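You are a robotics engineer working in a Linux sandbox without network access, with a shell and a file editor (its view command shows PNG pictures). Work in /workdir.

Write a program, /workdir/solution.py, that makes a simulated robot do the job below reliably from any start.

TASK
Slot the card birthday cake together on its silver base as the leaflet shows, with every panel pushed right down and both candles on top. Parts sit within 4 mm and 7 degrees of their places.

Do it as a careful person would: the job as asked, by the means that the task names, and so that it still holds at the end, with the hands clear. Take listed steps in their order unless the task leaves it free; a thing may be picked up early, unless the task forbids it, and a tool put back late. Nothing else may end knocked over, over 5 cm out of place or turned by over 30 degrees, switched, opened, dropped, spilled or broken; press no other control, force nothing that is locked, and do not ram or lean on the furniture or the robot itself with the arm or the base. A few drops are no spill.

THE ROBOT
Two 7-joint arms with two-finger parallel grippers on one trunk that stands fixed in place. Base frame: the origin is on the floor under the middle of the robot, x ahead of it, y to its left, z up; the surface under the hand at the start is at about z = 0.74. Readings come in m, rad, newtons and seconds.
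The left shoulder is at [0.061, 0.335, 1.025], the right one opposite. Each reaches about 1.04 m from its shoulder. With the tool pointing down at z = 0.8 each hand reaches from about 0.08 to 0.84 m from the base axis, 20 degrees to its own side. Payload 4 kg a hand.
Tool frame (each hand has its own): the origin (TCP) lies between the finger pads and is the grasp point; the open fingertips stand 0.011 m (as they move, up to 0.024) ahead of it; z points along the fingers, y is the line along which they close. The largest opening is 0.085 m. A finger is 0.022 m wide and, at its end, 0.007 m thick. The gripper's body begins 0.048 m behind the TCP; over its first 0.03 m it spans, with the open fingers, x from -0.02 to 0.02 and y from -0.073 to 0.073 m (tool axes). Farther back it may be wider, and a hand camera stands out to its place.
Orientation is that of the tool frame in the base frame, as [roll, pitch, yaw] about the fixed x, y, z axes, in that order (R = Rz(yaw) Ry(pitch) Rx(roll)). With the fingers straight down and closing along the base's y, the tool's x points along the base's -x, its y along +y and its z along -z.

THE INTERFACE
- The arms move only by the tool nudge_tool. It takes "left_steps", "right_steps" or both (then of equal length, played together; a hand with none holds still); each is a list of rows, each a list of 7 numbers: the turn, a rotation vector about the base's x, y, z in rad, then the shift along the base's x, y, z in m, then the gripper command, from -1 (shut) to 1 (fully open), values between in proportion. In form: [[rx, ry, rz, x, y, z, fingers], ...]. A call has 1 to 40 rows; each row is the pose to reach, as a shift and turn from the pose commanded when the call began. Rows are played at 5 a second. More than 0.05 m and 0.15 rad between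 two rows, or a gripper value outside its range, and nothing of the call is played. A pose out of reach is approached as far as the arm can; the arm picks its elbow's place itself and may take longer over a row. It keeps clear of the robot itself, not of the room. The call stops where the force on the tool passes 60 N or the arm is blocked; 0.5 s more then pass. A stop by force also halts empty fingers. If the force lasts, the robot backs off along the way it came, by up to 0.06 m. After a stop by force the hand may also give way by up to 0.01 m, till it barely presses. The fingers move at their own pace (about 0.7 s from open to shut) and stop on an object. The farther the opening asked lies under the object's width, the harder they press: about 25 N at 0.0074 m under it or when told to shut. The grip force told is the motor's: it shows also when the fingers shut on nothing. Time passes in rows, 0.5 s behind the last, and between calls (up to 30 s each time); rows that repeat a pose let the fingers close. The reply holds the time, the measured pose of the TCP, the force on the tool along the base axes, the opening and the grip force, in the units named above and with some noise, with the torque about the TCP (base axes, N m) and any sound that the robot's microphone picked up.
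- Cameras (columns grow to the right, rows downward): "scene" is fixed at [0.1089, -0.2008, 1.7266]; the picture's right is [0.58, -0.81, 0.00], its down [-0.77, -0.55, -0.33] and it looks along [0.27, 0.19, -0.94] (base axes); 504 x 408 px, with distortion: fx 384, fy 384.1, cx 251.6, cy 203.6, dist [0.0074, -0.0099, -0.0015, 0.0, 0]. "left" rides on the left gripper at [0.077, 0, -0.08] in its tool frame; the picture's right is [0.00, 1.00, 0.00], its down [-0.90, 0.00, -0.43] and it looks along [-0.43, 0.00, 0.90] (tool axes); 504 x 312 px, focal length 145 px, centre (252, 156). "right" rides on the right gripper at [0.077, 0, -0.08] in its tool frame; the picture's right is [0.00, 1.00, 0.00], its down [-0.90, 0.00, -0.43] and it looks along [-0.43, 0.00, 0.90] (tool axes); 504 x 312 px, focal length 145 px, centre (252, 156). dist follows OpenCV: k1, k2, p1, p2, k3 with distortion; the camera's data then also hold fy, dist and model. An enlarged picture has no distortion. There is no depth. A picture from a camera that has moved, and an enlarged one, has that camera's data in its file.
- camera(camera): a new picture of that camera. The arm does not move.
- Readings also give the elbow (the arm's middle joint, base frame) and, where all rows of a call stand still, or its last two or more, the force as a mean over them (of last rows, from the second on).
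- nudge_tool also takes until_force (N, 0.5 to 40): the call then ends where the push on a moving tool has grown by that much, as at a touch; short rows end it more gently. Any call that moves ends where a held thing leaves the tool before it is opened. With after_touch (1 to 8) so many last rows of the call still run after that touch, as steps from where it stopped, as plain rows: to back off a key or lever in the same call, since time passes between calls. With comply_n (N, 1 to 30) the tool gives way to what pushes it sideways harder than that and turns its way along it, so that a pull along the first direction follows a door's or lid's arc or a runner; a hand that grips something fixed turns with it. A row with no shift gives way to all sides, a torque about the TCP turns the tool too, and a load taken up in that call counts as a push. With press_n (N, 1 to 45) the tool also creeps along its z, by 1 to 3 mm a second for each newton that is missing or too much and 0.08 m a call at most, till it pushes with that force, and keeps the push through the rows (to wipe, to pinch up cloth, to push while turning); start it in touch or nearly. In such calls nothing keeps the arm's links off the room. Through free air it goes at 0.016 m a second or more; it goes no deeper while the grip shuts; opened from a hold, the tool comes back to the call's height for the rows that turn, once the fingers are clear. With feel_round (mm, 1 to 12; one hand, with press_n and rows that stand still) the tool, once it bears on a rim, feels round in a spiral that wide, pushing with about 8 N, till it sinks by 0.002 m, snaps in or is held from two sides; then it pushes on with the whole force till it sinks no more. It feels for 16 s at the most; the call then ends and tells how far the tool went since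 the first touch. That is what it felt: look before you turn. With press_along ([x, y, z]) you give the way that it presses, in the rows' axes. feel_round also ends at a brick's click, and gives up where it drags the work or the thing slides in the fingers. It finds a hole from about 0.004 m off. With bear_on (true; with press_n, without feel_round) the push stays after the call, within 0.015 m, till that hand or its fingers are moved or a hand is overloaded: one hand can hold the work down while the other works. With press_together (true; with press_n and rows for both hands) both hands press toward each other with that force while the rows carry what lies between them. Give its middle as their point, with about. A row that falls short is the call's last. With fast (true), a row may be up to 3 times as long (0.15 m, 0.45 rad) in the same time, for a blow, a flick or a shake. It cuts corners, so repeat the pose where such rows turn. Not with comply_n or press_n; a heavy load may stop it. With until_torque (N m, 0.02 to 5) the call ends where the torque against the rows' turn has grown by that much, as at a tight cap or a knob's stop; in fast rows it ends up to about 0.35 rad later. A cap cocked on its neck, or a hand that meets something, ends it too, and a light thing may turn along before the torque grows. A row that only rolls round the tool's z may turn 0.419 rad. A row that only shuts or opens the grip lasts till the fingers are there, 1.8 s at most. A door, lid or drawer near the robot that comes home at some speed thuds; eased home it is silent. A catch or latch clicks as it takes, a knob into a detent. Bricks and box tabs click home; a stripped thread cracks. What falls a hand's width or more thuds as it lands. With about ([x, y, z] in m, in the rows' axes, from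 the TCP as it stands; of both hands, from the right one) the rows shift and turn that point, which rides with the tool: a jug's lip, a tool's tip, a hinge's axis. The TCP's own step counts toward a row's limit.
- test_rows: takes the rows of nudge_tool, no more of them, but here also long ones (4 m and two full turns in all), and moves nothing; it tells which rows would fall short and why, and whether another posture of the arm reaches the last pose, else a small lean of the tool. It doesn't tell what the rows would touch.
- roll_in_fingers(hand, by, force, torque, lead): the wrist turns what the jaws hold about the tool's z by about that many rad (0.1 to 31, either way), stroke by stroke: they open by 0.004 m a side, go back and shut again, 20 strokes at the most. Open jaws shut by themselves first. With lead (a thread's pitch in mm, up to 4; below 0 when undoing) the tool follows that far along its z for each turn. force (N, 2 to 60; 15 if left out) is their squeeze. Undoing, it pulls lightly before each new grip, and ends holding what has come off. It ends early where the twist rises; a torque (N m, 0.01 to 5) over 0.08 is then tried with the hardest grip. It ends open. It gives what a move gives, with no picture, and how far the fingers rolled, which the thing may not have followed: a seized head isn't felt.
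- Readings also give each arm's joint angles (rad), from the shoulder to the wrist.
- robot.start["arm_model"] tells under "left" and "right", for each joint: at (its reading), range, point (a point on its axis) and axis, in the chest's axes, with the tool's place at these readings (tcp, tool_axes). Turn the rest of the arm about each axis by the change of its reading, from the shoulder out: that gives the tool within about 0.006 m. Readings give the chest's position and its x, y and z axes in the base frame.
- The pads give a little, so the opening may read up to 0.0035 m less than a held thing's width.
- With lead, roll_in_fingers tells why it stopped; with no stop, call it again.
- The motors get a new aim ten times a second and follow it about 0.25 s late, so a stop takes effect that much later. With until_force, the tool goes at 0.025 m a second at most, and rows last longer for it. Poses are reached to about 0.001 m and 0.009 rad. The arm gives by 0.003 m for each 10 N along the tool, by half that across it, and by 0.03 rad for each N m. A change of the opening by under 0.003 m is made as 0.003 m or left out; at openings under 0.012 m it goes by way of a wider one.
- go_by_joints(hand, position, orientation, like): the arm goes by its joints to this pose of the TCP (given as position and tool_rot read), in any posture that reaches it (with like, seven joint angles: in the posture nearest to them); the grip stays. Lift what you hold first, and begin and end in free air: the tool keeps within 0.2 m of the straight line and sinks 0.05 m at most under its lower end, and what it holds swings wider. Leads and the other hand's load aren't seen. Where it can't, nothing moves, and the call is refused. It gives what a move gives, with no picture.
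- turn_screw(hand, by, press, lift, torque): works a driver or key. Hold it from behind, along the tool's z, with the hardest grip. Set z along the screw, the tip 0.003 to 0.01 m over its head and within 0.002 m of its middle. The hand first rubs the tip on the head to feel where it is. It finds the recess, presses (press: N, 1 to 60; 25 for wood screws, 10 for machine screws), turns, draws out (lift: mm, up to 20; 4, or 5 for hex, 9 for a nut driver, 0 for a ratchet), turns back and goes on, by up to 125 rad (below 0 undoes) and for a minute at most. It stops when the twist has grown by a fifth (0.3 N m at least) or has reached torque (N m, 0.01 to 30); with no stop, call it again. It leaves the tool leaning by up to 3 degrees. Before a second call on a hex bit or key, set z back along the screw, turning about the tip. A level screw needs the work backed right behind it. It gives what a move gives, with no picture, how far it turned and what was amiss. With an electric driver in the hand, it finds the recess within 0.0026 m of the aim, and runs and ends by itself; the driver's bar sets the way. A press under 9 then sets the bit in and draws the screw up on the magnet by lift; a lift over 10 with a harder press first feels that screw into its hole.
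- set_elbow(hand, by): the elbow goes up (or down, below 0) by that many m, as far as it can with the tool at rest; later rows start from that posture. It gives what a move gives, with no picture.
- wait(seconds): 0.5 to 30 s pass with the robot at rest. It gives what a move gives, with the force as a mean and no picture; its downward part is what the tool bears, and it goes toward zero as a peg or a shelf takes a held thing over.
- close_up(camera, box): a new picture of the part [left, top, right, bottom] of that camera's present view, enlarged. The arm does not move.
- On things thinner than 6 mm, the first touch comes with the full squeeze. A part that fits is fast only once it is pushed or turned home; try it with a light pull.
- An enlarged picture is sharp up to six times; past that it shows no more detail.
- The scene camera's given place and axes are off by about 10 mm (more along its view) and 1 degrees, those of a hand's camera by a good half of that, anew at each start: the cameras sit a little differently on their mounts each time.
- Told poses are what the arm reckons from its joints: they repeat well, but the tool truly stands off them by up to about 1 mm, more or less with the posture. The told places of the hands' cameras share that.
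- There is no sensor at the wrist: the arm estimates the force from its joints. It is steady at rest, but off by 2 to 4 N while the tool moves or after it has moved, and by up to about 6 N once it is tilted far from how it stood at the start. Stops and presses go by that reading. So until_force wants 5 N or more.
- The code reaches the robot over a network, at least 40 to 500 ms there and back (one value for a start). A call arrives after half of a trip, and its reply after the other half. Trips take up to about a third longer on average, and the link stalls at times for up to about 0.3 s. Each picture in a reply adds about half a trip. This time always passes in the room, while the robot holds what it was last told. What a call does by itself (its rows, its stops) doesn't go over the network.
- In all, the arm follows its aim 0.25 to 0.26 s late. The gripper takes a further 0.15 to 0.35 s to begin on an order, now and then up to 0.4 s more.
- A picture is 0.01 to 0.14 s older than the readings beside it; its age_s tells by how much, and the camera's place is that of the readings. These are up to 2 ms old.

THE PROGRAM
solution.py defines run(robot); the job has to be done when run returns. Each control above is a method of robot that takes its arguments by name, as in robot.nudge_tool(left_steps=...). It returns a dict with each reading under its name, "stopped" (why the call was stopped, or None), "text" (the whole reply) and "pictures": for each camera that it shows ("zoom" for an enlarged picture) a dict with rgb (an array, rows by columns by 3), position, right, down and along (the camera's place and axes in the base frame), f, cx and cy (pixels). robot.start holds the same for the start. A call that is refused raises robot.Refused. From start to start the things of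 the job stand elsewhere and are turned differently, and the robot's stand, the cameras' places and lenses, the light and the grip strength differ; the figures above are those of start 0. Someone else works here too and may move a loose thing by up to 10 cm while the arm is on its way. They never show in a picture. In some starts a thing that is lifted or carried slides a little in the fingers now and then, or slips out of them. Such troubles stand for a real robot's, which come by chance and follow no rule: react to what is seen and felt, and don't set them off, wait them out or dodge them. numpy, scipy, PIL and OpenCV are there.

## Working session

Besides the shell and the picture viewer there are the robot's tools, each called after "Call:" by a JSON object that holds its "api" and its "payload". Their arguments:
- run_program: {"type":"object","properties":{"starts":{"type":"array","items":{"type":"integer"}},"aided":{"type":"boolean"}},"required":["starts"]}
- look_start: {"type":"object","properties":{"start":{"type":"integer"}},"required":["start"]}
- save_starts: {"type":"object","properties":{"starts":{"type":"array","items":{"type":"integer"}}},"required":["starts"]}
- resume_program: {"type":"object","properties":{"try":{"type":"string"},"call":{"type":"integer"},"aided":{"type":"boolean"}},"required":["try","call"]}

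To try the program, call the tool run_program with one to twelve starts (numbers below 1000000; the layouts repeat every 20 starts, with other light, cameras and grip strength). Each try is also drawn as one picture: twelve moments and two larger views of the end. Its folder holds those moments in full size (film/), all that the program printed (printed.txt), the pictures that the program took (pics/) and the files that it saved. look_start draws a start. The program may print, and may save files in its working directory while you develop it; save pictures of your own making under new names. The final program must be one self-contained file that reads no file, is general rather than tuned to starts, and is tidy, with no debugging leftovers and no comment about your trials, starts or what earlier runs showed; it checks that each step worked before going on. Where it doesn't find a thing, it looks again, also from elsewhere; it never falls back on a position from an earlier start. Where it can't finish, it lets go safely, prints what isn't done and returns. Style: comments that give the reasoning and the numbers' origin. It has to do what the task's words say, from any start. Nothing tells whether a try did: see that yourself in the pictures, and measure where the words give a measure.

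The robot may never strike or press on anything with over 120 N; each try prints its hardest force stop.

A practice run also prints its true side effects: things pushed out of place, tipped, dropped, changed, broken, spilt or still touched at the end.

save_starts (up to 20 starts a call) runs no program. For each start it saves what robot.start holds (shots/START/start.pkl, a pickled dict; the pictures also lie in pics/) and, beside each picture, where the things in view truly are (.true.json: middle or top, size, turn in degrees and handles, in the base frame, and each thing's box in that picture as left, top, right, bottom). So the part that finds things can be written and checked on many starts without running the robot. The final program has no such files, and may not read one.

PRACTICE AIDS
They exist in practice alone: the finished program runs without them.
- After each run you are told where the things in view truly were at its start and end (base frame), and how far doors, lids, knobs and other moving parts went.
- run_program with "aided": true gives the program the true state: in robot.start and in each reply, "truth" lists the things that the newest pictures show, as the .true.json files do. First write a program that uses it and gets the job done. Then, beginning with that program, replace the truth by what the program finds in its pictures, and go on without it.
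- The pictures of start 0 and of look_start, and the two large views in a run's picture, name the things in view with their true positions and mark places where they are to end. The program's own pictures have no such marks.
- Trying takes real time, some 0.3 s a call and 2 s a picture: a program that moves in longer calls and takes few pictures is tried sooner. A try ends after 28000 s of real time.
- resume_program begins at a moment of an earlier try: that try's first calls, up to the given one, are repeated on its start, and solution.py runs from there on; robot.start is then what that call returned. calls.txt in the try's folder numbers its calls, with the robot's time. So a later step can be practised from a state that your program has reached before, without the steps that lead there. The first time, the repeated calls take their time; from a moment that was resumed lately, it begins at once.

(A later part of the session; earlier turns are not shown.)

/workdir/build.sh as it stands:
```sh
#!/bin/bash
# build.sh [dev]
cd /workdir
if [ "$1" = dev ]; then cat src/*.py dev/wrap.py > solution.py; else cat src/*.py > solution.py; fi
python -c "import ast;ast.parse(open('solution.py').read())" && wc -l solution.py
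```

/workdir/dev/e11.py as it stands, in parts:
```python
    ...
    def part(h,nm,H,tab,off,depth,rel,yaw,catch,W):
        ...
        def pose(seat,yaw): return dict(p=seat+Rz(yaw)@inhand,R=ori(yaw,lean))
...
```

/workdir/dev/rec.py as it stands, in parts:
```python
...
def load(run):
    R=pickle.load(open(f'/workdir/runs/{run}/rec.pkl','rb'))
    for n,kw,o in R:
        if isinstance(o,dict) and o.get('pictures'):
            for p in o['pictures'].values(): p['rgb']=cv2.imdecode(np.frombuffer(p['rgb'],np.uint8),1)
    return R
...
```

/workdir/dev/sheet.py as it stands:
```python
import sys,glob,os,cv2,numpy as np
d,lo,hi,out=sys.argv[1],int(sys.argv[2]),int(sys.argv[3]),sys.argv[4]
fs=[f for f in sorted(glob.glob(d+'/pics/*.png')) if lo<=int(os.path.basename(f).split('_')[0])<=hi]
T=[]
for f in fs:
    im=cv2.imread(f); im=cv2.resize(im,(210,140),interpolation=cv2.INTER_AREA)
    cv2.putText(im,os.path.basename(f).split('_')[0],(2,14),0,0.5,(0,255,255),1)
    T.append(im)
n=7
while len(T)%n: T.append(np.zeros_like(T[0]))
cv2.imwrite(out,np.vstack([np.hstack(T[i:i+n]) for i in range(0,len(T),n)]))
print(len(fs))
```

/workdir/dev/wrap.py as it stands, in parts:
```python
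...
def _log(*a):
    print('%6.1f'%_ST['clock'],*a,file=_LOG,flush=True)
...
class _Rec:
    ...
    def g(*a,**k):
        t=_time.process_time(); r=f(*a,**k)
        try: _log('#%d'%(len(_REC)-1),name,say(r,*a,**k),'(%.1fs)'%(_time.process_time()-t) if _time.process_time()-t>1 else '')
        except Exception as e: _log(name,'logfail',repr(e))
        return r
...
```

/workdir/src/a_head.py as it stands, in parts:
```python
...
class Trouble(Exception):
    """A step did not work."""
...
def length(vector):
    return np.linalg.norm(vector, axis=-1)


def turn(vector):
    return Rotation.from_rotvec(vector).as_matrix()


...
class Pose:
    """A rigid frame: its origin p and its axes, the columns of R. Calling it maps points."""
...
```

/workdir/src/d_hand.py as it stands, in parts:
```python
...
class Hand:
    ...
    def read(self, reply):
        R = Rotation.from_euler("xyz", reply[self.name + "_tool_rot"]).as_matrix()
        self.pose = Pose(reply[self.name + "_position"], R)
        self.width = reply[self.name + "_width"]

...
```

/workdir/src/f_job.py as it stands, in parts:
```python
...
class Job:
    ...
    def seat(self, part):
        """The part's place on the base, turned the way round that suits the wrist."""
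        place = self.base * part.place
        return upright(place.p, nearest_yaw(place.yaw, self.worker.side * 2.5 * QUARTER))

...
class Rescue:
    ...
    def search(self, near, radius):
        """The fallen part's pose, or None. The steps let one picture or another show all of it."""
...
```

Call:
{"api": "resume_program", "payload": {"try": "059_start312", "call": 205, "aided": true}}

```text
start 312: the program crashed; ended at 339 s after 1 calls; force stops 0; side effects: cake cream1 is still touched; picture: runs/060_start312/film.png
truly, at the start (base frame, m): low pink card panel middle [0.378, 0.405, 0.771], turned -90.0 degrees; medium pink card panel middle [0.547, 0.405, 0.785], turned -90.0 degrees; tall pink card panel middle [0.603, 0.405, 0.798], turned -90.0 degrees; medium pink card panel middle [0.491, 0.405, 0.785], turned -90.0 degrees; low pink card panel middle [0.434, 0.405, 0.771], turned -90.0 degrees; low cream card panel middle [0.434, -0.175, 0.767], turned -90.0 degrees; medium cream card panel middle [0.49, -0.175, 0.781], turned -90.0 degrees; tall cream card panel middle [0.602, -0.175, 0.794], turned -90.0 degrees; medium cream card panel middle [0.546, -0.175, 0.781], turned -90.0 degrees; low cream card panel middle [0.378, -0.175, 0.767], turned -90.0 degrees; card candle middle [0.375, 0.155, 0.777], turned -90.0 degrees; card candle middle [0.375, 0.075, 0.777], turned -90.0 degrees; blue project board middle [0.49, 0.115, 0.751], turned -90.0 degrees; slotted silver base middle [0.515, 0.115, 0.756], turned -90.0 degrees; birthday cake leaflet middle [0.806, 0.153, 0.873], turned -85.0 degrees
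truly, at the end (base frame, m): low pink card panel middle [0.456, 0.116, 0.774], turned -90.0 degrees; medium pink card panel middle [0.544, 0.116, 0.788], turned -90.0 degrees; tall pink card panel middle [0.514, 0.116, 0.801], turned -90.0 degrees; medium pink card panel middle [0.484, 0.116, 0.788], turned -90.0 degrees; low pink card panel middle [0.572, 0.116, 0.774], turned -90.0 degrees; low cream card panel middle [0.434, -0.175, 0.767], turned -90.0 degrees; medium cream card panel middle [0.512, 0.086, 0.846], turned 0.0 degrees; tall cream card panel middle [0.514, 0.116, 0.806], turned 0.0 degrees; medium cream card panel middle [0.514, 0.146, 0.793], turned 0.0 degrees; low cream card panel middle [0.378, -0.175, 0.767], turned -90.0 degrees; card candle middle [0.375, 0.155, 0.777], turned -90.0 degrees; card candle middle [0.375, 0.075, 0.777], turned -90.0 degrees; slotted silver base middle [0.514, 0.115, 0.756], turned -90.0 degrees; blue project board middle [0.49, 0.115, 0.751], turned -90.0 degrees; birthday cake leaflet middle [0.806, 0.153, 0.873], turned -85.0 degrees
right [0.4977, 0.0851, 0.8898] [-3.14, -0.002, -0.004] [-0.1, 0.6, -0.1] [0.12, 0.05, 0.05] 0.0024 None
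   low pink card panel [456.0, 116.0, 774.0] -90.0 0
   medium pink card panel [544.0, 116.0, 788.0] -90.0 0
   tall pink card panel [514.0, 116.0, 801.0] -90.0 0
   medium pink card panel [484.0, 116.0, 788.0] -90.0 0
   low pink card panel [572.0, 116.0, 774.0] -90.0 0
   medium cream card panel [512.0, 86.0, 845.0] 0.0 4
   tall cream card panel [514.0, 116.0, 806.0] 0.0 0
   medium cream card panel [514.0, 146.0, 793.0] 0.0 0
   slotted silver base [514.0, 115.0, 756.0] -90.0 0
Traceback (most recent call last):
  File "solution.py", line 11, in run
    show(o)
    ~~~~^^^
  File "solution.py", line 3, in show
    print('right', o['right_position'], o['right_tool_rot'], o['right_ft_force'], o['right_ft_torque'], o['right_width'], o.get('stopped'))
                   ~^^^^^^^^^^^^^^^^^^
KeyError: 'right_position'
```

```bash
cd /workdir && cat > solution.py <<'E'
import numpy as np
def run(robot):
    o = robot.start
    print('right', o['right_position'], o['right_tool_rot'], o['right_ft_force'], o['right_ft_torque'], o['right_width'], o.get('stopped'))
    o = robot.camera(camera='left')
    for t in o.get('truth', []):
        if 'panel' in t['name'] or 'base' in t['name']:
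            if abs(t['centre'][1]-0.115)<0.1:
                print('  ', t['name'], np.round(np.array(t['centre'])*1e3,1).tolist(), t['yaw'], t['tilt'])
    robot.close_up(camera='left', box=[190,90,320,200])
    robot.close_up(camera='right', box=[170,100,330,260])
E
```

```text
(no output)
```

Call:
{"api": "resume_program", "payload": {"try": "059_start312", "call": 207, "aided": true}}

```text
start 312: the program ran to its end; ended at 342 s after 3 calls; force stops 0; side effects: cake cream1 is still touched; picture: runs/061_start312/film.png
truly, at the start (base frame, m): low pink card panel middle [0.378, 0.405, 0.771], turned -90.0 degrees; medium pink card panel middle [0.547, 0.405, 0.785], turned -90.0 degrees; tall pink card panel middle [0.603, 0.405, 0.798], turned -90.0 degrees; medium pink card panel middle [0.491, 0.405, 0.785], turned -90.0 degrees; low pink card panel middle [0.434, 0.405, 0.771], turned -90.0 degrees; low cream card panel middle [0.434, -0.175, 0.767], turned -90.0 degrees; medium cream card panel middle [0.49, -0.175, 0.781], turned -90.0 degrees; tall cream card panel middle [0.602, -0.175, 0.794], turned -90.0 degrees; medium cream card panel middle [0.546, -0.175, 0.781], turned -90.0 degrees; low cream card panel middle [0.378, -0.175, 0.767], turned -90.0 degrees; card candle middle [0.375, 0.155, 0.777], turned -90.0 degrees; card candle middle [0.375, 0.075, 0.777], turned -90.0 degrees; blue project board middle [0.49, 0.115, 0.751], turned -90.0 degrees; slotted silver base middle [0.515, 0.115, 0.756], turned -90.0 degrees; birthday cake leaflet middle [0.806, 0.153, 0.873], turned -85.0 degrees
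truly, at the end (base frame, m): low pink card panel middle [0.456, 0.116, 0.774], turned -90.0 degrees; medium pink card panel middle [0.545, 0.115, 0.788], turned -90.0 degrees; tall pink card panel middle [0.515, 0.115, 0.801], turned -90.0 degrees; medium pink card panel middle [0.484, 0.115, 0.788], turned -90.0 degrees; low pink card panel middle [0.572, 0.115, 0.774], turned -90.0 degrees; low cream card panel middle [0.434, -0.175, 0.767], turned -90.0 degrees; medium cream card panel middle [0.51, 0.085, 0.826], turned 0.0 degrees; tall cream card panel middle [0.515, 0.115, 0.806], turned 0.0 degrees; medium cream card panel middle [0.515, 0.145, 0.793], turned 0.0 degrees; low cream card panel middle [0.378, -0.175, 0.767], turned -90.0 degrees; card candle middle [0.375, 0.155, 0.777], turned -90.0 degrees; card candle middle [0.375, 0.075, 0.777], turned -90.0 degrees; slotted silver base middle [0.514, 0.115, 0.756], turned -90.0 degrees; blue project board middle [0.49, 0.115, 0.751], turned -90.0 degrees; birthday cake leaflet middle [0.806, 0.153, 0.873], turned -85.0 degrees
right [0.4955, 0.0846, 0.8704] [3.138, -0.002, 0.001] [0.9, -0.5, -0.5] [0.36, 0.15, 0.05] 0.0024 stopped in row 5 (right hand): the force on the tool changed by as much as was asked; the commanded pose now lies on the row's line, as far along as the tool got
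   low pink card panel [456.0, 116.0, 774.0] -90.0 0
   medium pink card panel [545.0, 115.0, 789.0] -90.0 1
   tall pink card panel [515.0, 115.0, 801.0] -90.0 0
   medium pink card panel [484.0, 115.0, 788.0] -90.0 0
   low pink card panel [572.0, 115.0, 774.0] -90.0 0
   medium cream card panel [510.0, 85.0, 826.0] 0.0 4
   tall cream card panel [515.0, 115.0, 806.0] 0.0 0
   medium cream card panel [515.0, 145.0, 793.0] 0.0 0
   slotted silver base [514.0, 115.0, 756.0] -90.0 0
```

```bash
cd /workdir && ./build.sh && md5sum solution.py && sed -n 147,183p runs/059_start318/calls.txt | awk '{printf "%s %s %s; ",$1,$2,$4}'; python3 dev/sheet.py runs/059_start318 175 225 /tmp/s318.png; sed -n 510,668p solution.py
```

```text
1890 solution.py
7f48d4bdd67a3bbcd2ebd33e5b08a307  solution.py
147 252.9 go_by_joints; 148 253.0 close_up; 149 255.2 nudge_tool; 150 255.3 close_up; 151 259.8 nudge_tool; 152 264.0 nudge_tool; 153 266.0 nudge_tool; 154 267.2 nudge_tool; 155 271.0 nudge_tool; 156 271.0 close_up; 157 272.5 nudge_tool; 158 272.6 close_up; 159 275.1 nudge_tool; 160 278.0 nudge_tool; 161 279.6 nudge_tool; 162 281.4 nudge_tool; 163 283.2 nudge_tool; 164 283.3 close_up; 165 284.6 nudge_tool; 166 284.7 close_up; 167 286.4 nudge_tool; 168 286.5 close_up; 169 287.9 nudge_tool; 170 288.0 close_up; 171 290.5 nudge_tool; 172 293.6 nudge_tool; 173 296.0 nudge_tool; 174 296.8 nudge_tool; 175 297.9 nudge_tool; 176 299.1 nudge_tool; 177 300.3 nudge_tool; 178 302.5 nudge_tool; 179 303.5 nudge_tool; 180 304.9 nudge_tool; 181 304.9 close_up; 182 306.2 nudge_tool; 183 308.5 go_by_joints; 12
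    return [pose for _, pose in sorted(found, key=lambda entry: entry[0])
            if abs(pose.p[1] - view.camera.p[1]) < 0.41]


def dot_rows(part):
    """The panel's printed dots, tier by tier, less those that a slit cuts.

    Slits go half way through the height at their place: from above on pink panels, from below
    on cream ones.
    """
    widths = np.array([width for width, _ in part.tiers])
    slits = SLOTS[abs(SLOTS) < part.width / 2]
    slit_ends = np.array([TIER_TOPS[(widths > 2 * abs(x)).sum() - 1] / 2 for x in slits])
    rows = []
    for (width, count), z in zip(part.tiers, DOT_HEIGHTS):
        cuts = z + DOT_RADIUS > slit_ends if part.colour == "pink" else z - DOT_RADIUS < slit_ends
        xs = (np.arange(count) - (count - 1) / 2) * width / count
        whole = (abs(xs[:, None] - slits[cuts]) > DOT_RADIUS + SLOT_WIDTH / 2).all(axis=1)
        rows.append(xs[whole, None] * X + z * Z)
    return rows


def find_dots(view, distance):
    """Pixels of small red blobs (by the Hessian's determinant), for dots at this distance.

    A dot answers with 0.06 even when it is blurred and seen aslant. The red over green of the
    card is about 0 or more, that of the board's grid, which has the dots' pitch, under -0.3.
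    """
    sigma = max(1.0, 0.65 * DOT_RADIUS * view.f / distance)
    red, uu, vv, uv, du, dv = (ndimage.gaussian_filter(view.ratio("r", "g"), sigma, order=order)
                               for order in ((0, 0), (0, 2), (2, 0), (1, 1), (0, 1), (1, 0)))
    det = uu * vv - uv ** 2
    blob = np.sqrt(np.maximum(det, 0)) * sigma ** 2 * (uu < 0)
    peak = (blob == ndimage.maximum_filter(blob, 2 * int(sigma) + 3)) & (blob > 0.03) & (red > -0.1)
    v, u = np.nonzero(peak)
    to_summit = np.c_[(uv * dv - vv * du)[peak], (uv * du - uu * dv)[peak]] / det[peak][:, None]
    order = np.argsort(-blob[peak])
    return (np.c_[u, v] + to_summit)[order[length(to_summit[order]) < 1.2][:200]]


def match_dots(view, rows, guess, normal, freedom, plausible):
    """A panel's pose from these rows of dots, or None. It may have moved square to the normal.

    Any two blobs that lie one pitch apart may be two neighbours in a row. The best few of the
    poses that follow are fitted. Both end dots must show, as a shift by a pitch fits the rest.
    """
    model = np.vstack(rows)
    distance = length(guess(model.mean(axis=0)) - view.camera.p)
    pixels = find_dots(view, distance)
    trials = []
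    for row in map(guess, rows):
        along, gaps = row[-1] - row[0], length(np.diff(row, axis=0))
        pitch = gaps.min()
        middles = ((row[1:] + row[:-1]) / 2)[gaps < 1.5 * pitch]
        seen = view.onto_plane(pixels, row[0], normal)
        for i, j in np.argwhere(abs(length(seen[:, None] - seen) - pitch) < 0.07 * pitch):
            way = seen[j] - seen[i]
            R = turn(normal * np.arctan2(np.cross(along, way) @ normal, along @ way))
            trials += [Pose((seen[i] + seen[j]) / 2 - R @ middle, R) * guess for middle in middles]
    trials = list(filter(plausible, trials))
    if not trials:
        return None
    tree, pixel_mm = cKDTree(pixels), distance / view.f / MM

    def nearest(points):
        """The distance in mm from each point to the nearest blob, and that blob."""
        apart, index = tree.query(view.project(points))
        return apart * pixel_mm, pixels[index]

    doubts = nearest(np.array([pose(model) for pose in trials]))[0].clip(max=2.5).sum(axis=1)
    best, best_share = None, 0.6
    for pose in (trials[k] for k in np.argsort(doubts)[:6]):
        face = model + Y * CARD / 2 * np.sign(pose.inverse()(view.camera.p)[1])
        for limit in (2.5, 1.5, 0.8):
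            apart, blobs = nearest(pose(face))
            hit = apart < limit
            pose = fit_pose(pose, lambda p: (view.project(p(face)) - blobs)[hit].ravel() * pixel_mm,
                            freedom, noise=0.1)
        hit = nearest(pose(face))[0] < 0.5
        if hit[0] and hit[len(rows[0]) - 1] and hit.mean() > best_share:
            best, best_share = pose, hit.mean()
    return best


def match_print(view, part, poses):
    """For each pose, how much of the panel's print shows where it puts it, from 0 to 1.

    Each tier ends in a band of icing: white on the pink card, brown on the cream one.
    """
    heights = np.arange(HOLDER + MM / 2, part.height, MM)
    tier = np.searchsorted(TIER_TOPS, heights)
    along = np.array(part.tiers)[tier, :1] * np.linspace(-0.46, 0.46, 16)
    points = np.array([pose(along[..., None] * X + heights[:, None, None] * Z) for pose in poses])
    icing = TIER_TOPS[tier] - heights < ICING
    pink, brown = view.pink(), view.brown()
    pale = (1 - pink) * (1 - brown) * (1 - view.board())
    card, band = (pink, pale) if part.colour == "pink" else (pale, brown)
    return (view.sample(card, points[:, ~icing], 0).mean(axis=(1, 2))
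            * view.sample(band, points[:, icing], 0).mean(axis=(1, 2)))


def candle_outline(camera, low, high):
    """The silhouette of the teal body between two heights, for a camera in the candle's frame."""
    points, normals = [], []
    for side in (-1, 1):
        for z in np.linspace(low + 2 * MM, high - 2 * MM, 14):
            points.append([side * CANDLE_WIDTH / 2, 0, z])
            normals.append(side * X)
        for x in np.linspace(5, 7, 5) * MM:       # beside the slit below and the flame above
            points.append([side * x, 0, low if low == 0 else high])
            normals.append(-Z if low == 0 else Z)
    points, normals = np.array(points), np.array(normals)
    # Where the camera sees the card's cut edge, the silhouette is that of the far face.
    edge_shows = ((camera - points) * normals).sum(axis=1) > 0
    points[:, 1] = np.where(edge_shows, -1, 1) * np.sign(camera[1]) * CARD / 2
    return points, normals, Y


def match_candle(view, guess, low, high, freedom):
    """The candle's pose from its teal body between two heights, or None.

    A coarse search over the free changes for teal inside the outline and none outside it
    starts the edge fit.
    """
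    teal = view.teal()
    outline = points, normals, _ = candle_outline(guess.inverse()(view.camera.p), low, high)
    ticks = [np.linspace(-reach, reach, 15) if reach else [0] for reach in freedom]
    trials = [guess.varied(change) for change in itertools.product(*ticks)]
    flanks = np.array([points - normals * 2 * MM, points + normals * 2 * MM])
    inside, outside = view.sample(teal, np.array([pose(flanks) for pose in trials]), 0).sum(2).T
    pose = trials[(inside - outside).argmax()]
    pose, edges = fit_outline(view, teal, 0.3, pose, outline, freedom, [3 * MM, 2 * MM])
    return pose if edges.agreeing(pose, within=0.8) > 0.7 * len(points) else None


def match_standing(view, part, guess):
    """The pose of the part that stands upright within 0.04 m of the guess, or None."""
    if part.tiers:
        pose = match_dots(view, dot_rows(part), guess, Z, [3 * MM, 3 * MM, MM, 0.02, 0.01, 0.05],
                          lambda trial: length(trial.p - guess.p) < 0.04)
    else:
        places = grid(guess(Z * (HOLDER + CANDLE_BODY) / 2), 0.04, MM)
        teal = ndimage.gaussian_filter(view.sample(view.teal(), places, outside=0), 5)
        middle = Pose(places[np.unravel_index(teal.argmax(), teal.shape)], guess.R)
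        pose = match_candle(view, middle.at_height(guess.p[2]), HOLDER + 4 * MM, CANDLE_BODY,
                            [6 * MM, 6 * MM, 0, 0, 0, 1.0])
    # The board's height is known better than the dots tell it.
    return pose and upright(pose(Z * part.height / 2), pose.yaw).at_height(guess.p[2])


def match_held(view, part, guess):
    """The pose of the held part, or None. It can only have slid between the pads' faces."""
    if part.tiers:
        return match_dots(view, dot_rows(part), guess, guess.R[:, 1],
                          [0.01, MM, 0.01, 0.005, 0.1, 0.005],
                          lambda trial: length(trial.p - guess.p) < 0.04
                          and length(turn_between(guess.R, trial.R)) < 0.4)
    return match_candle(view, guess, 0, CANDLE_HEIGHT - part.grip_depth - 2 * MM,
                        [16 * MM, 0, 12 * MM, 0, 0.5, 0])
```

View /tmp/s318.png

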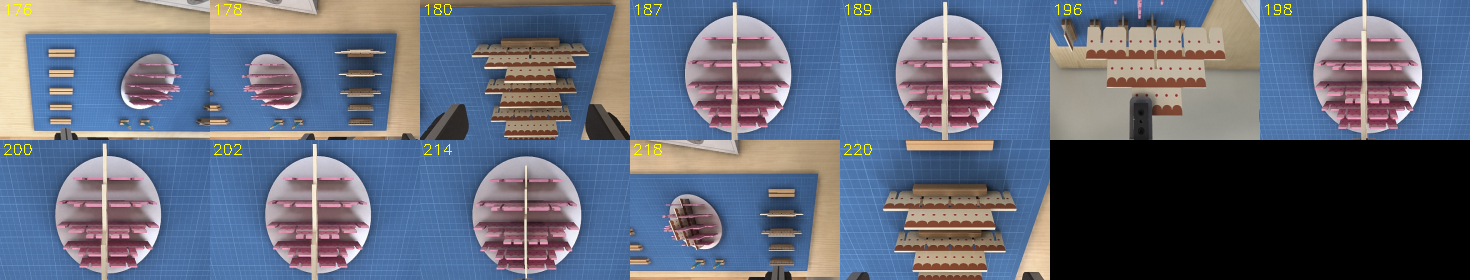

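```bash
cd /workdir && for f in runs/*/log.txt; do awk -v f=$(dirname $f | cut -d/ -f2) '/ lower .* False/{p=$0; getline; while ($0 !~ /match_held/ && (getline)>0){ if ($0 ~ / add /) break}; if ($0 ~ /match_held/) print f, p, "|", $0}' $f; done | grep cream | sed -E 's/ +[0-9.]+ #[0-9]+ / /g; s/ err .*//; s/ panel False//; s/match_held from guess//' | tail -50; cat dev/drop.py; cat dev/x4.py; grep -n "^CARRY\|^FINGERTIP\|^LOOK" -A1 solution.py
```

```text
049_start21 lower tall cream  |  [-0.9, -0.6, -0.2] tilt 0.1
051_start40 lower tall cream  |  [-2.5, -0.6, -7.0] tilt -4.1
051_start44 lower medium cream  |  [0.4, -0.5, 0.3] tilt -0.0
051_start44 lower medium cream  |  [0.1, -0.9, 0.2] tilt -0.4
051_start44 lower medium cream  |  [-0.4, -0.4, -0.1] tilt -0.2
051_start44 lower medium cream  |  [-0.1, -0.4, -0.3] tilt -0.0
051_start44 lower medium cream  |  [0.3, -0.6, 0.3] tilt -0.0
051_start44 lower medium cream  |  [-0.1, -0.5, -0.2] tilt -0.0
051_start44 lower medium cream  |  [-0.3, -0.4, -0.1] tilt -0.0
051_start44 lower medium cream  |  [0.3, -0.6, 0.1] tilt -0.1
051_start44 lower medium cream  |  [0.5, -0.5, 0.5] tilt -0.2
051_start44 lower medium cream  |  [0.3, -0.4, 0.0] tilt 0.1
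051_start44 lower medium cream  |  [0.0, -0.5, -0.4] tilt -0.0
051_start44 lower medium cream  |  [-0.1, -0.3, 0.5] tilt 0.1
053_start60 lower medium cream  |  [-1.2, -0.6, -4.6] tilt -3.3

# ======== dev: forced drops ========
_DROP={'n':0,'rng':None}
_play=Hand.play
def _dplay(self,poses,**o):
    if _DROP['n'] and self.held and not o and len(poses)>6:
        _DROP['n']-=1
        k=int(_DROP['rng'].integers(1,len(poses)-2)) if _DROP.get('k') is None else _DROP['k']
        chunk=poses[:k+3]
        rows=[[*turn_between(self.aim.R,p.R),*(p.p-self.aim.p),-1 if i<k else 2*.010/WIDE-1] for i,p in enumerate(chunk)]
        rep=self.robot.nudge_tool(**{self.name+'_steps':np.array(rows).tolist()}); self.read(rep); self.aim=self.pose if rep['stopped'] else chunk[-1]
        _log('FORCED DROP #%d row %d of %d at'%(len(_REC)-1,k,len(poses)),_r(self.pose.p,0))
        self.held=None; self.set_fingers(SHUT)
        raise Slipped('forced')
    return _play(self,poses,**o)
Hand.play=_dplay
def _seed(robot):
    _DROP['rng']=np.random.default_rng(int(np.asarray(robot.start['pictures']['scene']['rgb']).sum())%100000)
# forced drops in a whole job: each listed part is dropped once on its first carry
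_take=Job.take
def _dtake(job,part,pose):
    _take(job,part,pose)
    k=job.parts.index(part)
    if k in _DROP['which']: _DROP['which'].remove(k); _DROP['n']=1
Job.take=_dtake
_run2=run
def run(robot):
    _seed(robot); rng=_DROP['rng']
    _DROP['which']=[int(rng.integers(0,3)),int(rng.integers(3,5)),int(rng.integers(5,10))]
    _log('drops',_DROP['which'])
    _run2(robot)
779:FINGERTIP = 24 * MM                               # shut fingertips ahead of the tool's origin
780-WRIST = 0.31                                      # the wrist behind it, from the arm's model
--
1158:CARRY = 0.11              # a carried panel's lowest point
1159:CARRY_CANDLE = 0.145
1160:LOOK = 0.13               # the tool while it looks at a standing part
1161-TRAVEL = 0.2              # the empty tool
```

```bash
cd /workdir && ls src && cat dev/ed.py && grep -n "def inspect" src/*.py && cat dev/summ.py | head -50
```

```text
a_head.py
b_see.py
c_parts.py
d_hand.py
e_push.py
f_job.py
def edit(p,*pairs):
    s=open('/workdir/'+p).read()
    for a,b in pairs:
        assert s.count(a)==1,(p,a,s.count(a)); s=s.replace(a,b)
    open('/workdir/'+p,'w').write(s)
src/f_job.py:314:    def inspect(self, part):
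"""Summary of dev runs: python dev/summ.py 014"""
import sys,glob,re,pickle,numpy as np
for d in sorted(glob.glob(f'/workdir/runs/{sys.argv[1]}_start*'),key=lambda d:int(d.split('start')[1])):
    L=open(d+'/log.txt').read().split('\n'); R=pickle.load(open(d+'/rec.pkl','rb'))
    O=[o for n,k,o in R if isinstance(o,dict) and 'left_elbow' in o]
    taps=[];n=0;press=[];t0=0;held=[]
    for i,l in enumerate(L):
        if ' note ' in l: n+=1
        if ' take ' in l: t0=float(l.split()[0])
        if ' note ' in l and 'True' in l: held.append(float(l.split()[0])-t0)
        if ' lower ' in l: taps.append('%d%s'%(n,'' if 'True' in l else 'x')); n=0
        if ' press_down ' in l: press.append('%.1f'%(float(L[i-1].split('short')[1].split()[0])-6))
    lean=[re.search(r'lean (\S+)',l).group(1) for l in L if 'see_candle' in l and 'lean' in l]
    print('==',d.split('/')[-1],'t=%d'%O[-1]['clock'],open(d+'/printed.txt').read().strip()[:150].replace('\n',' | '))
    print('   taps',' '.join(taps),'| press',' '.join(press),'| lean',' '.join(lean),'| held %.1f'%np.mean(held or [0]))
    for l in L:
        e=re.search(r'err \[(.*?)\]',l); bad=e and max(abs(float(v)) for v in e.group(1).split(','))>3
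        if bad or re.search('TROUBLE|STOP|TEXT|REFUSED|match_held|put_back|cage|logfail|(take|press_down) .*False|(match_\\w+|track_base|see_candle) None',l): print('  ',l[:170])
```

```bash
cd /workdir && cat > dev/x20.py <<'E'

# ======== dev: forced slides of the cream panels (belief is shifted) ========
_SL={'rng':None,'when':'@WHEN@','todo':set()}
def _slide(job,part):
    if part not in _SL['todo']: return
    _SL['todo'].discard(part); g=_SL['rng']; h=job.worker
    a=g.choice([-1,1])*g.uniform(2.5,6); dz=g.uniform(2,7); dx=g.uniform(-2,2)
    c=Z*part.height/2
    h.held=h.held*Pose(c)*Pose([dx*MM,0,dz*MM],turn(Y*np.radians(a)))*Pose(-c)
    _log('FORCED SLIDE',part.name,'tilt %.1f dz %.1f dx %.1f'%(a,dz,dx))
_take=Job.take
def _stake(job,part,pose):
    _take(job,part,pose)
    if _SL['when']=='take': _slide(job,part)
Job.take=_stake
_carry=Job.carry
def _scarry(job,part,pose):
    if _SL['when']=='late' and length(pose.p-job.seat(part).p)<1e-9: _slide(job,part)
    _carry(job,part,pose)
Job.carry=_scarry
_SEAT={'low pink':.774,'medium pink':.788,'tall pink':.801}
_sb=Job.see_base
def _ssb(job,slots=()):
    r=_sb(job,slots)
    if len(job.todo)<=7:
        up=[(t['name'][:9],round((t['centre'][2]-_SEAT[t['name'].replace(' card panel','')])*1e3)) for t in _ST['truth'] if 'pink' in t['name']]
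        if any(abs(u[1])>3 for u in up): _log('LIFTED',up)
    return r
Job.see_base=_ssb
_ji=Job.__init__
def _sinit(job,robot):
    _ji(job,robot); _SL['todo']={p for p in job.parts if p.colour=='cream'}
Job.__init__=_sinit
_add=Job.add
def _sadd(job,part):
    if not part.tiers: raise Trouble('candles left out')
    _add(job,part)
Job.add=_sadd
_run2=run
def run(robot):
    _SL['rng']=np.random.default_rng(int(np.asarray(robot.start['pictures']['scene']['rgb']).sum())%100000)
    _run2(robot)
E
cat > dev/sl.sh <<'E'
#!/bin/bash
for d in /workdir/runs/$1_start*; do echo "== $(basename $d) $(tr '\n' ' ' < $d/printed.txt | cut -c1-120)"
python - $d <<'P'
import sys,re
on=False;line=''
for l in open(sys.argv[1]+'/log.txt'):
    w=l.split()
    if ' take ' in l and 'cream' in l: on=True; line=' '.join(w[3:5])+':'
    if not on: continue
    if 'FORCED' in l: line+=' SL('+' '.join(w[-5::2])+')'
    elif ' push short' in l: line+=' %s%s'%(w[4],'!' if w[-1]=='stop' else '')
    elif 'match_held' in l: line+=' held'+(re.search(r'guess (.*?) err',l+' err').group(1).replace(', ',',') if 'guess' in l else ' None')
    elif 'LIFTED' in l: line+=' LIFTED'
    elif ' lower ' in l: line+=' <%s>'%w[-1][0]
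    elif 'TROUBLE' in l: line+=' T:'+' '.join(w[3:6])
    elif ' regrip ' in l: line+=' REGRIP'
    elif re.search(r'#\d+ add ',l): print('  ',line); on=False
if on: print('  ',line,'...')
P
done
E
chmod +x dev/sl.sh; (cat src/*.py dev/wrap.py; sed 's/@WHEN@/take/' dev/x20.py) > solution.py; python -c "import ast;ast.parse(open('solution.py').read())"
```

```text
(no output)
```

Call:
{"api": "run_program", "payload": {"starts": [312,314,315,318], "aided": true}}

```text
start 312: the program ran to its end; ended at 483 s after 307 calls; force stops 0; side effects: none; picture: runs/062_start312/film.png
truly, at the start (base frame, m): low pink card panel middle [0.378, 0.405, 0.771], turned -90.0 degrees; medium pink card panel middle [0.547, 0.405, 0.785], turned -90.0 degrees; tall pink card panel middle [0.603, 0.405, 0.798], turned -90.0 degrees; medium pink card panel middle [0.491, 0.405, 0.785], turned -90.0 degrees; low pink card panel middle [0.434, 0.405, 0.771], turned -90.0 degrees; low cream card panel middle [0.434, -0.175, 0.767], turned -90.0 degrees; medium cream card panel middle [0.49, -0.175, 0.781], turned -90.0 degrees; tall cream card panel middle [0.602, -0.175, 0.794], turned -90.0 degrees; medium cream card panel middle [0.546, -0.175, 0.781], turned -90.0 degrees; low cream card panel middle [0.378, -0.175, 0.767], turned -90.0 degrees; card candle middle [0.375, 0.155, 0.777], turned -90.0 degrees; card candle middle [0.375, 0.075, 0.777], turned -90.0 degrees; blue project board middle [0.49, 0.115, 0.751], turned -90.0 degrees; slotted silver base middle [0.515, 0.115, 0.756], turned -90.0 degrees; birthday cake leaflet middle [0.806, 0.153, 0.873], turned -85.0 degrees
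truly, at the end (base frame, m): low pink card panel middle [0.458, 0.113, 0.774], turned -91.0 degrees; medium pink card panel middle [0.546, 0.112, 0.788], turned -91.0 degrees; tall pink card panel middle [0.516, 0.112, 0.801], turned -91.0 degrees; medium pink card panel middle [0.486, 0.113, 0.788], turned -91.0 degrees; low pink card panel middle [0.574, 0.111, 0.774], turned -91.0 degrees; low cream card panel middle [0.517, 0.17, 0.779], turned -1.0 degrees; medium cream card panel middle [0.516, 0.082, 0.793], turned -1.0 degrees; tall cream card panel middle [0.516, 0.112, 0.806], turned -1.0 degrees; medium cream card panel middle [0.517, 0.142, 0.793], turned -1.0 degrees; low cream card panel middle [0.515, 0.054, 0.779], turned -1.0 degrees; card candle middle [0.375, 0.155, 0.777], turned -90.0 degrees; card candle middle [0.375, 0.075, 0.777], turned -90.0 degrees; slotted silver base middle [0.516, 0.112, 0.756], turned -91.0 degrees; blue project board middle [0.49, 0.115, 0.751], turned -90.0 degrees; birthday cake leaflet middle [0.806, 0.153, 0.873], turned -85.0 degrees
The cake is not finished: candles left out.
Not put in: candle, candle

start 314: the program ran to its end; ended at 886 s after 587 calls; force stops 0; side effects: none; picture: runs/062_start314/film.png
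truly, at the start (base frame, m): low pink card panel middle [0.278, 0.305, 0.771], turned -90.0 degrees; medium pink card panel middle [0.447, 0.305, 0.785], turned -90.0 degrees; tall pink card panel middle [0.503, 0.305, 0.798], turned -90.0 degrees; medium pink card panel middle [0.391, 0.305, 0.785], turned -90.0 degrees; low pink card panel middle [0.334, 0.305, 0.771], turned -90.0 degrees; low cream card panel middle [0.334, -0.275, 0.767], turned -90.0 degrees; medium cream card panel middle [0.39, -0.275, 0.781], turned -90.0 degrees; tall cream card panel middle [0.502, -0.275, 0.794], turned -90.0 degrees; medium cream card panel middle [0.446, -0.275, 0.781], turned -90.0 degrees; low cream card panel middle [0.278, -0.275, 0.767], turned -90.0 degrees; card candle middle [0.275, 0.055, 0.777], turned -90.0 degrees; card candle middle [0.275, -0.025, 0.777], turned -90.0 degrees; birthday cake leaflet middle [0.705, 0.075, 0.873], turned -83.0 degrees; slotted silver base middle [0.415, 0.015, 0.756], turned -90.0 degrees; blue project board middle [0.39, 0.015, 0.751], turned -90.0 degrees
truly, at the end (base frame, m): low pink card panel middle [0.36, 0.018, 0.774], turned -91.0 degrees; medium pink card panel middle [0.449, 0.017, 0.789], turned -91.0 degrees; tall pink card panel middle [0.413, 0.018, 0.797], turned -91.0 degrees; medium pink card panel middle [0.386, 0.018, 0.789], turned -91.0 degrees; low pink card panel middle [0.476, 0.016, 0.774], turned -91.0 degrees; low cream card panel middle [0.334, -0.275, 0.767], turned -90.0 degrees; medium cream card panel middle [0.39, -0.275, 0.781], turned -90.0 degrees; tall cream card panel middle [0.378, -0.094, 0.758], turned -3.0 degrees; medium cream card panel middle [0.446, -0.275, 0.781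], turned -90.0 degrees; low cream card panel middle [0.278, -0.275, 0.767], turned -90.0 degrees; card candle middle [0.275, 0.055, 0.777], turned -90.0 degrees; card candle middle [0.275, -0.025, 0.777], turned -90.0 degrees; slotted silver base middle [0.418, 0.017, 0.756], turned -91.0 degrees; blue project board middle [0.39, 0.015, 0.751], turned -90.0 degrees; birthday cake leaflet middle [0.705, 0.075, 0.873], turned -83.0 degrees
The cake is not finished: the tall cream panel would not go into its place.
Not put in: tall cream panel, medium cream panel, medium cream panel, low cream panel, low cream panel, candle, candle

start 315: the program ran to its end; ended at 465 s after 282 calls; force stops 0; side effects: none; picture: runs/062_start315/film.png
truly, at the start (base frame, m): low pink card panel middle [0.378, 0.355, 0.771], turned -90.0 degrees; medium pink card panel middle [0.547, 0.355, 0.785], turned -90.0 degrees; tall pink card panel middle [0.603, 0.355, 0.798], turned -90.0 degrees; medium pink card panel middle [0.491, 0.355, 0.785], turned -90.0 degrees; low pink card panel middle [0.434, 0.355, 0.771], turned -90.0 degrees; low cream card panel middle [0.434, -0.225, 0.767], turned -90.0 degrees; medium cream card panel middle [0.49, -0.225, 0.781], turned -90.0 degrees; tall cream card panel middle [0.602, -0.225, 0.794], turned -90.0 degrees; medium cream card panel middle [0.546, -0.225, 0.781], turned -90.0 degrees; low cream card panel middle [0.378, -0.225, 0.767], turned -90.0 degrees; card candle middle [0.375, 0.105, 0.777], turned -90.0 degrees; card candle middle [0.375, 0.025, 0.777], turned -90.0 degrees; slotted silver base middle [0.515, 0.065, 0.756], turned -90.0 degrees; blue project board middle [0.49, 0.065,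 0.751], turned -90.0 degrees; birthday cake leaflet middle [0.805, 0.116, 0.873], turned -101.0 degrees
truly, at the end (base frame, m): low pink card panel middle [0.456, 0.065, 0.774], turned -90.0 degrees; medium pink card panel middle [0.543, 0.065, 0.788], turned -90.0 degrees; tall pink card panel middle [0.513, 0.065, 0.801], turned -90.0 degrees; medium pink card panel middle [0.483, 0.065, 0.788], turned -90.0 degrees; low pink card panel middle [0.572, 0.064, 0.774], turned -90.0 degrees; low cream card panel middle [0.514, 0.123, 0.779], turned 0.0 degrees; medium cream card panel middle [0.514, 0.035, 0.793], turned 0.0 degrees; tall cream card panel middle [0.514, 0.065, 0.806], turned 0.0 degrees; medium cream card panel middle [0.514, 0.095, 0.793], turned 0.0 degrees; low cream card panel middle [0.513, 0.007, 0.779], turned 0.0 degrees; card candle middle [0.375, 0.105, 0.777], turned -90.0 degrees; card candle middle [0.375, 0.025, 0.777], turned -90.0 degrees; slotted silver base middle [0.513, 0.064, 0.756], turned -90.0 degrees; blue project board middle [0.49, 0.065, 0.751], turned -90.0 degrees; birthday cake leaflet middle [0.805, 0.116, 0.873], turned -101.0 degrees
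The cake is not finished: candles left out.
Not put in: candle, candle

start 318: the program ran to its end; ended at 465 s after 282 calls; force stops 0; side effects: none; picture: runs/062_start318/film.png
truly, at the start (base frame, m): low pink card panel middle [0.428, 0.355, 0.771], turned -90.0 degrees; medium pink card panel middle [0.597, 0.355, 0.785], turned -90.0 degrees; tall pink card panel middle [0.653, 0.355, 0.798], turned -90.0 degrees; medium pink card panel middle [0.541, 0.355, 0.785], turned -90.0 degrees; low pink card panel middle [0.484, 0.355, 0.771], turned -90.0 degrees; low cream card panel middle [0.484, -0.225, 0.767], turned -90.0 degrees; medium cream card panel middle [0.54, -0.225, 0.781], turned -90.0 degrees; tall cream card panel middle [0.652, -0.225, 0.794], turned -90.0 degrees; medium cream card panel middle [0.596, -0.225, 0.781], turned -90.0 degrees; low cream card panel middle [0.428, -0.225, 0.767], turned -90.0 degrees; card candle middle [0.425, 0.105, 0.777], turned -90.0 degrees; card candle middle [0.425, 0.025, 0.777], turned -90.0 degrees; slotted silver base middle [0.565, 0.065, 0.756], turned -90.0 degrees; blue project board middle [0.54, 0.065, 0.751], turned -90.0 degrees; birthday cake leaflet middle [0.863, 0.095, 0.873], turned -97.0 degrees
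truly, at the end (base frame, m): low pink card panel middle [0.506, 0.073, 0.774], turned -90.0 degrees; medium pink card panel middle [0.594, 0.072, 0.788], turned -91.0 degrees; tall pink card panel middle [0.564, 0.073, 0.801], turned -91.0 degrees; medium pink card panel middle [0.534, 0.073, 0.788], turned -91.0 degrees; low pink card panel middle [0.622, 0.072, 0.774], turned -90.0 degrees; low cream card panel middle [0.564, 0.131, 0.779], turned 0.0 degrees; medium cream card panel middle [0.563, 0.042, 0.793], turned 0.0 degrees; tall cream card panel middle [0.564, 0.072, 0.806], turned 0.0 degrees; medium cream card panel middle [0.564, 0.102, 0.793], turned 0.0 degrees; low cream card panel middle [0.563, 0.015, 0.779], turned 0.0 degrees; card candle middle [0.425, 0.105, 0.777], turned -90.0 degrees; card candle middle [0.425, 0.025, 0.777], turned -90.0 degrees; slotted silver base middle [0.564, 0.072, 0.756], turned -90.0 degrees; blue project board middle [0.54, 0.065, 0.751], turned -90.0 degrees
The cake is not finished: candles left out.
Not put in: candle, candle
```

```bash
cd /workdir && ./build.sh >/dev/null; dev/sl.sh 062
```

```text
== 062_start312 The cake is not finished: candles left out. Not put in: candle, candle 
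   tall cream: SL(5.0 5.8 -0.2) -0.3 42.6! 43.1! 42.7! <F> held[-1.2,1.4,-6.7] tilt -4.9 -0.6 -1.1 <T> 3.6
   medium cream: SL(-3.8 5.4 0.7) -0.5 45.3! 9.1! 8.4! <F> held[-0.7,1.3,-6.6] tilt 3.9 0.3 -0.3 <T> 3.7
   medium cream: SL(3.5 4.2 -0.2) 0.2 29.2! 30.1! 28.7! <F> held[-1.1,1.1,-5.3] tilt -3.1 0.0 -0.2 <T> 3.8
   low cream: SL(-4.1 4.8 1.8) -0.3 0.6 <T> 3.8
   low cream: SL(4.1 3.8 -0.7) -0.1 14.4! 14.4! 14.4! <F> held[-1.6,1.8,-4.1] tilt -2.1 -1.3 -1.1 <T> 3.7
== 062_start314 The cake is not finished: the tall cream panel would not go into its place. Not put in: tall cream panel, medium cream p
   tall cream: SL(-5.1 2.0 -1.5) -0.1 38.8! 25.3! 25.6! <F> held[-0.4,0.8,-2.0] tilt 5.3 -0.1 33.6! 32.9! 31.4! <F> held[-0.1,0.4,-0.1] tilt -0.2 -0.7 29.9! 30.1! 30.2! <F> held[0.1,0.6,-0.1] tilt -0.0 LIFTED LIFTED LIFTED 0.0 30.8! 31.0! 30.2! <F> held[-0.0,0.5,0.0] tilt -0.1 3.9! -0.4 LIFTED REGRIP LIFTED LIFTED -0.6 30.9! 30.9! 32.4! <F> held[0.5,0.5,-0.1] tilt 0.1 LIFTED LIFTED LIFTED 0.1 32.4! 30.7! 30.0! <F> held[0.0,0.4,-0.1] tilt 0.0 LIFTED LIFTED LIFTED -1.1 30.3! 30.9! 30.5! <F> held[-0.1,0.6,-0.1] tilt 0.1 LIFTED LIFTED LIFTED 0.2 30.3! 30.2! 30.0! <F> held[0.0,0.3,0.0] tilt -0.1 3.6! 0.1 LIFTED REGRIP LIFTED LIFTED -0.3 30.6! 30.7! 30.4! <F> held[0.2,0.4,-0.2] tilt -0.0 LIFTED LIFTED LIFTED -1.0 30.2! 30.5! 29.8! <F> held[-0.1,0.3,-0.0] tilt -0.1 LIFTED LIFTED LIFTED -0.1 32.1! 30.6! 30.3! <F> held[0.2,0.4,0.2] tilt 0.1 LIFTED LIFTED LIFTED -0.9 30.0! 30.5! 30.4! <F> held[-0.3,0.3,-0.1] tilt -0.1 3.6! 0.3 LIFTED REGRIP LIFTED LIFTED -0.9 30.2! 30.3! 30.4! <F> held[1.2,0.6,-0.3] tilt -0.0 LIFTED LIFTED LIFTED -1.3 30.4! 29.8! 30.1! <F> held[0.1,0.2,-0.2] tilt -0.0 LIFTED LIFTED LIFTED 0.2 30.5! 30.3! 29.8! <F> held[-0.3,0.2,0.5] tilt -0.1 LIFTED LIFTED LIFTED -0.2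 30.2! 30.1! 30.4! <F> held[-0.2,0.6,-0.3] tilt -0.2 3.3! 0.1 LIFTED REGRIP LIFTED LIFTED -0.3 30.7! 30.7! 30.2! <F> held[1.0,0.6,-0.1] tilt -0.1 LIFTED LIFTED LIFTED 0.7 32.3! 30.4! 30.4! <F> held[-0.0,0.5,-0.0] tilt -0.0 LIFTED LIFTED LIFTED -1.0 30.8! 30.7! 30.4! <F> held[-0.2,0.5,-0.2] tilt 0.0 LIFTED LIFTED LIFTED -0.3 30.2! 30.8! 29.7! <F> held[-0.0,0.4,0.4] tilt -0.1 3.7! 0.6 LIFTED REGRIP LIFTED LIFTED -0.1 30.7! 30.6! 30.9! <F> held[0.2,0.5,-0.3] tilt 0.0 LIFTED LIFTED LIFTED -0.7 30.4! 29.8! 29.8! <F> held[-0.1,0.5,-0.1] tilt -0.1 LIFTED LIFTED LIFTED 0.1 30.6! 30.6! 30.0! <F> held[-0.0,0.3,0.2] tilt 0.1 LIFTED LIFTED LIFTED -0.0 30.4! 30.4! 30.4! <F> held[0.0,0.4,-0.0] tilt -0.1 3.6! 0.4 LIFTED REGRIP LIFTED LIFTED -0.2 31.2! 30.7! 30.5! <F> held[-0.4,0.4,-0.4] tilt -0.1 LIFTED LIFTED LIFTED 0.4 30.6! 30.7! 29.7! <F> held[-0.2,0.6,0.2] tilt 0.0 LIFTED LIFTED LIFTED 0.3 30.6! 30.6! 30.4! <F> held[-0.0,0.2,-0.2] tilt -0.1 LIFTED LIFTED LIFTED 0.3 30.5! 30.5! 29.7! <F> held[-0.1,0.3,0.1] tilt -0.0 3.6 0.8 LIFTED REGRIP LIFTED LIFTED 0.9 32.8! 30.6! 30.9! <F> held[0.0,0.4,-0.3] tilt -0.0 LIFTED LIFTED LIFTED -0.4 30.2! 30.2! 30.0! <F> held[-0.1,0.5,0.0] tilt -0.1 LIFTED LIFTED LIFTED -0.7 30.8! 30.4! 29.8! <F> held[0.2,0.6,-0.1] tilt -0.1 LIFTED LIFTED LIFTED -0.2 30.2! 30.6! 30.2! <F> T:the tall cream 3.6! ...
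== 062_start315 The cake is not finished: candles left out. Not put in: candle, candle 
   tall cream: SL(-4.5 6.9 0.2) 0.0 43.7! 43.4! 43.8! <F> held[0.1,1.0,-5.8] tilt 4.5 -1.0 -0.9 <T> 4.6!
   medium cream: SL(3.8 3.7 1.3) 0.3 3.3 <T> 4.5
   medium cream: SL(3.9 3.7 -1.2) -0.0 2.1 <T> 4.7!
   low cream: SL(2.5 6.2 0.4) 0.4 19.3! 1.1 <T> 4.7!
   low cream: SL(4.1 5.1 0.5) 0.3 18.2! 17.6! 18.4! <F> held[0.5,0.9,-4.3] tilt -3.7 -0.6 -0.6 <T> 4.8!
== 062_start318 The cake is not finished: candles left out. Not put in: candle, candle 
   tall cream: SL(5.6 3.1 1.0) -0.1 -0.1 <T> 3.6
   medium cream: SL(2.6 5.2 0.6) -0.1 0.9 <T> 3.6
   medium cream: SL(3.5 4.3 -0.7) -0.7 27.8! -0.2 <T> 3.3
   low cream: SL(4.0 2.1 1.0) 0.4 14.2! 15.4! 15.1! <F> held[2.8,1.0,-2.9] tilt -3.6 -0.9 -1.1 <T> 3.3
   low cream: SL(4.8 5.1 1.9) -0.3 17.0! 17.3! 18.4! <F> held[3.8,0.8,-5.7] tilt -4.3 0.1 -0.1 <T> 3.3
```

```bash
cd /workdir && python3 - <<'E'
import pickle,cv2,numpy as np
R=pickle.load(open('runs/062_start314/rec.pkl','rb'))
T=[]
for i,(n,k,o) in enumerate(R):
    if 150<=i<=200 and isinstance(o,dict) and o.get('pictures') and n=='close_up':
        p=list(o['pictures'].values())[0]
        im=cv2.imdecode(np.frombuffer(p['rgb'],np.uint8),1)[:,:,::-1]
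        h,w=im.shape[:2]; s=min(340/w,260/h); im=cv2.resize(im,None,fx=s,fy=s,interpolation=cv2.INTER_AREA)
        c=np.zeros((260,340,3),np.uint8); c[:im.shape[0],:im.shape[1]]=im
        cv2.putText(c,str(i),(2,16),0,0.6,(0,255,255),2); T.append(c)
        print(i,[(t['name'][:8],np.round(np.array(t['centre'])*1e3).astype(int).tolist(),t['tilt']) for t in o['truth'] if ('pink' in t['name'] and 'low' not in t['name']) or 'slotted' in t['name']])
T=T[:12]
while len(T)%4: T.append(np.zeros_like(T[0]))
cv2.imwrite('/tmp/a.png',np.vstack([np.hstack(T[i:i+4]) for i in range(0,len(T),4)]))
E
```

```text
151 [('medium p', [443, 15, 788], 0), ('tall pin', [413, 16, 801], 0), ('medium p', [383, 15, 788], 0), ('slotted ', [413, 15, 756], 0)]
157 [('medium p', [443, 15, 788], 0), ('tall pin', [413, 16, 801], 0), ('medium p', [383, 15, 788], 0), ('slotted ', [413, 15, 756], 0)]
159 [('medium p', [443, 15, 788], 0), ('tall pin', [413, 16, 801], 0), ('medium p', [383, 15, 788], 0), ('slotted ', [413, 15, 756], 0)]
165 [('medium p', [446, 16, 788], 0), ('tall pin', [397, 16, 804], 31), ('medium p', [384, 16, 789], 3), ('slotted ', [416, 16, 756], 0)]
167 [('medium p', [446, 16, 788], 0), ('tall pin', [397, 16, 804], 31), ('medium p', [384, 16, 789], 3), ('slotted ', [416, 16, 756], 0)]
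169 [('medium p', [446, 16, 788], 0), ('tall pin', [397, 16, 804], 31), ('medium p', [384, 16, 789], 3), ('slotted ', [416, 16, 756], 0)]
171 [('medium p', [446, 16, 788], 0), ('tall pin', [397, 16, 804], 31), ('medium p', [384, 16, 789], 3), ('slotted ', [416, 16, 756], 0)]
177 [('medium p', [446, 16, 788], 0), ('tall pin', [408, 17, 799], 42), ('medium p', [384, 17, 789], 3), ('slotted ', [416, 16, 756], 0)]
179 [('medium p', [446, 16, 788], 0), ('tall pin', [408, 17, 799], 42), ('medium p', [384, 17, 789], 3), ('slotted ', [416, 16, 756], 0)]
181 [('medium p', [446, 16, 788], 0), ('tall pin', [408, 17, 799], 42), ('medium p', [384, 17, 789], 3), ('slotted ', [416, 16, 756], 0)]
183 [('medium p', [446, 16, 788], 0), ('tall pin', [408, 17, 799], 42), ('medium p', [384, 17, 789], 3), ('slotted ', [416, 16, 756], 0)]
189 [('medium p', [446, 15, 788], 0), ('tall pin', [411, 15, 797], 44), ('medium p', [384, 16, 789], 3), ('slotted ', [416, 16, 756], 0)]
191 [('medium p', [446, 15, 788], 0), ('tall pin', [411, 15, 797], 44), ('medium p', [384, 16, 789], 3), ('slotted ', [416, 16, 756], 0)]
193 [('medium p', [446, 15, 788], 0), ('tall pin', [411, 15, 797], 44), ('medium p', [384, 16, 789], 3), ('slotted ', [416, 16, 756], 0)]
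195 [('medium p', [446, 15, 788], 0), ('tall pin', [411, 15, 797], 44), ('medium p', [384, 16, 789], 3), ('slotted ', [416, 16, 756], 0)]
```

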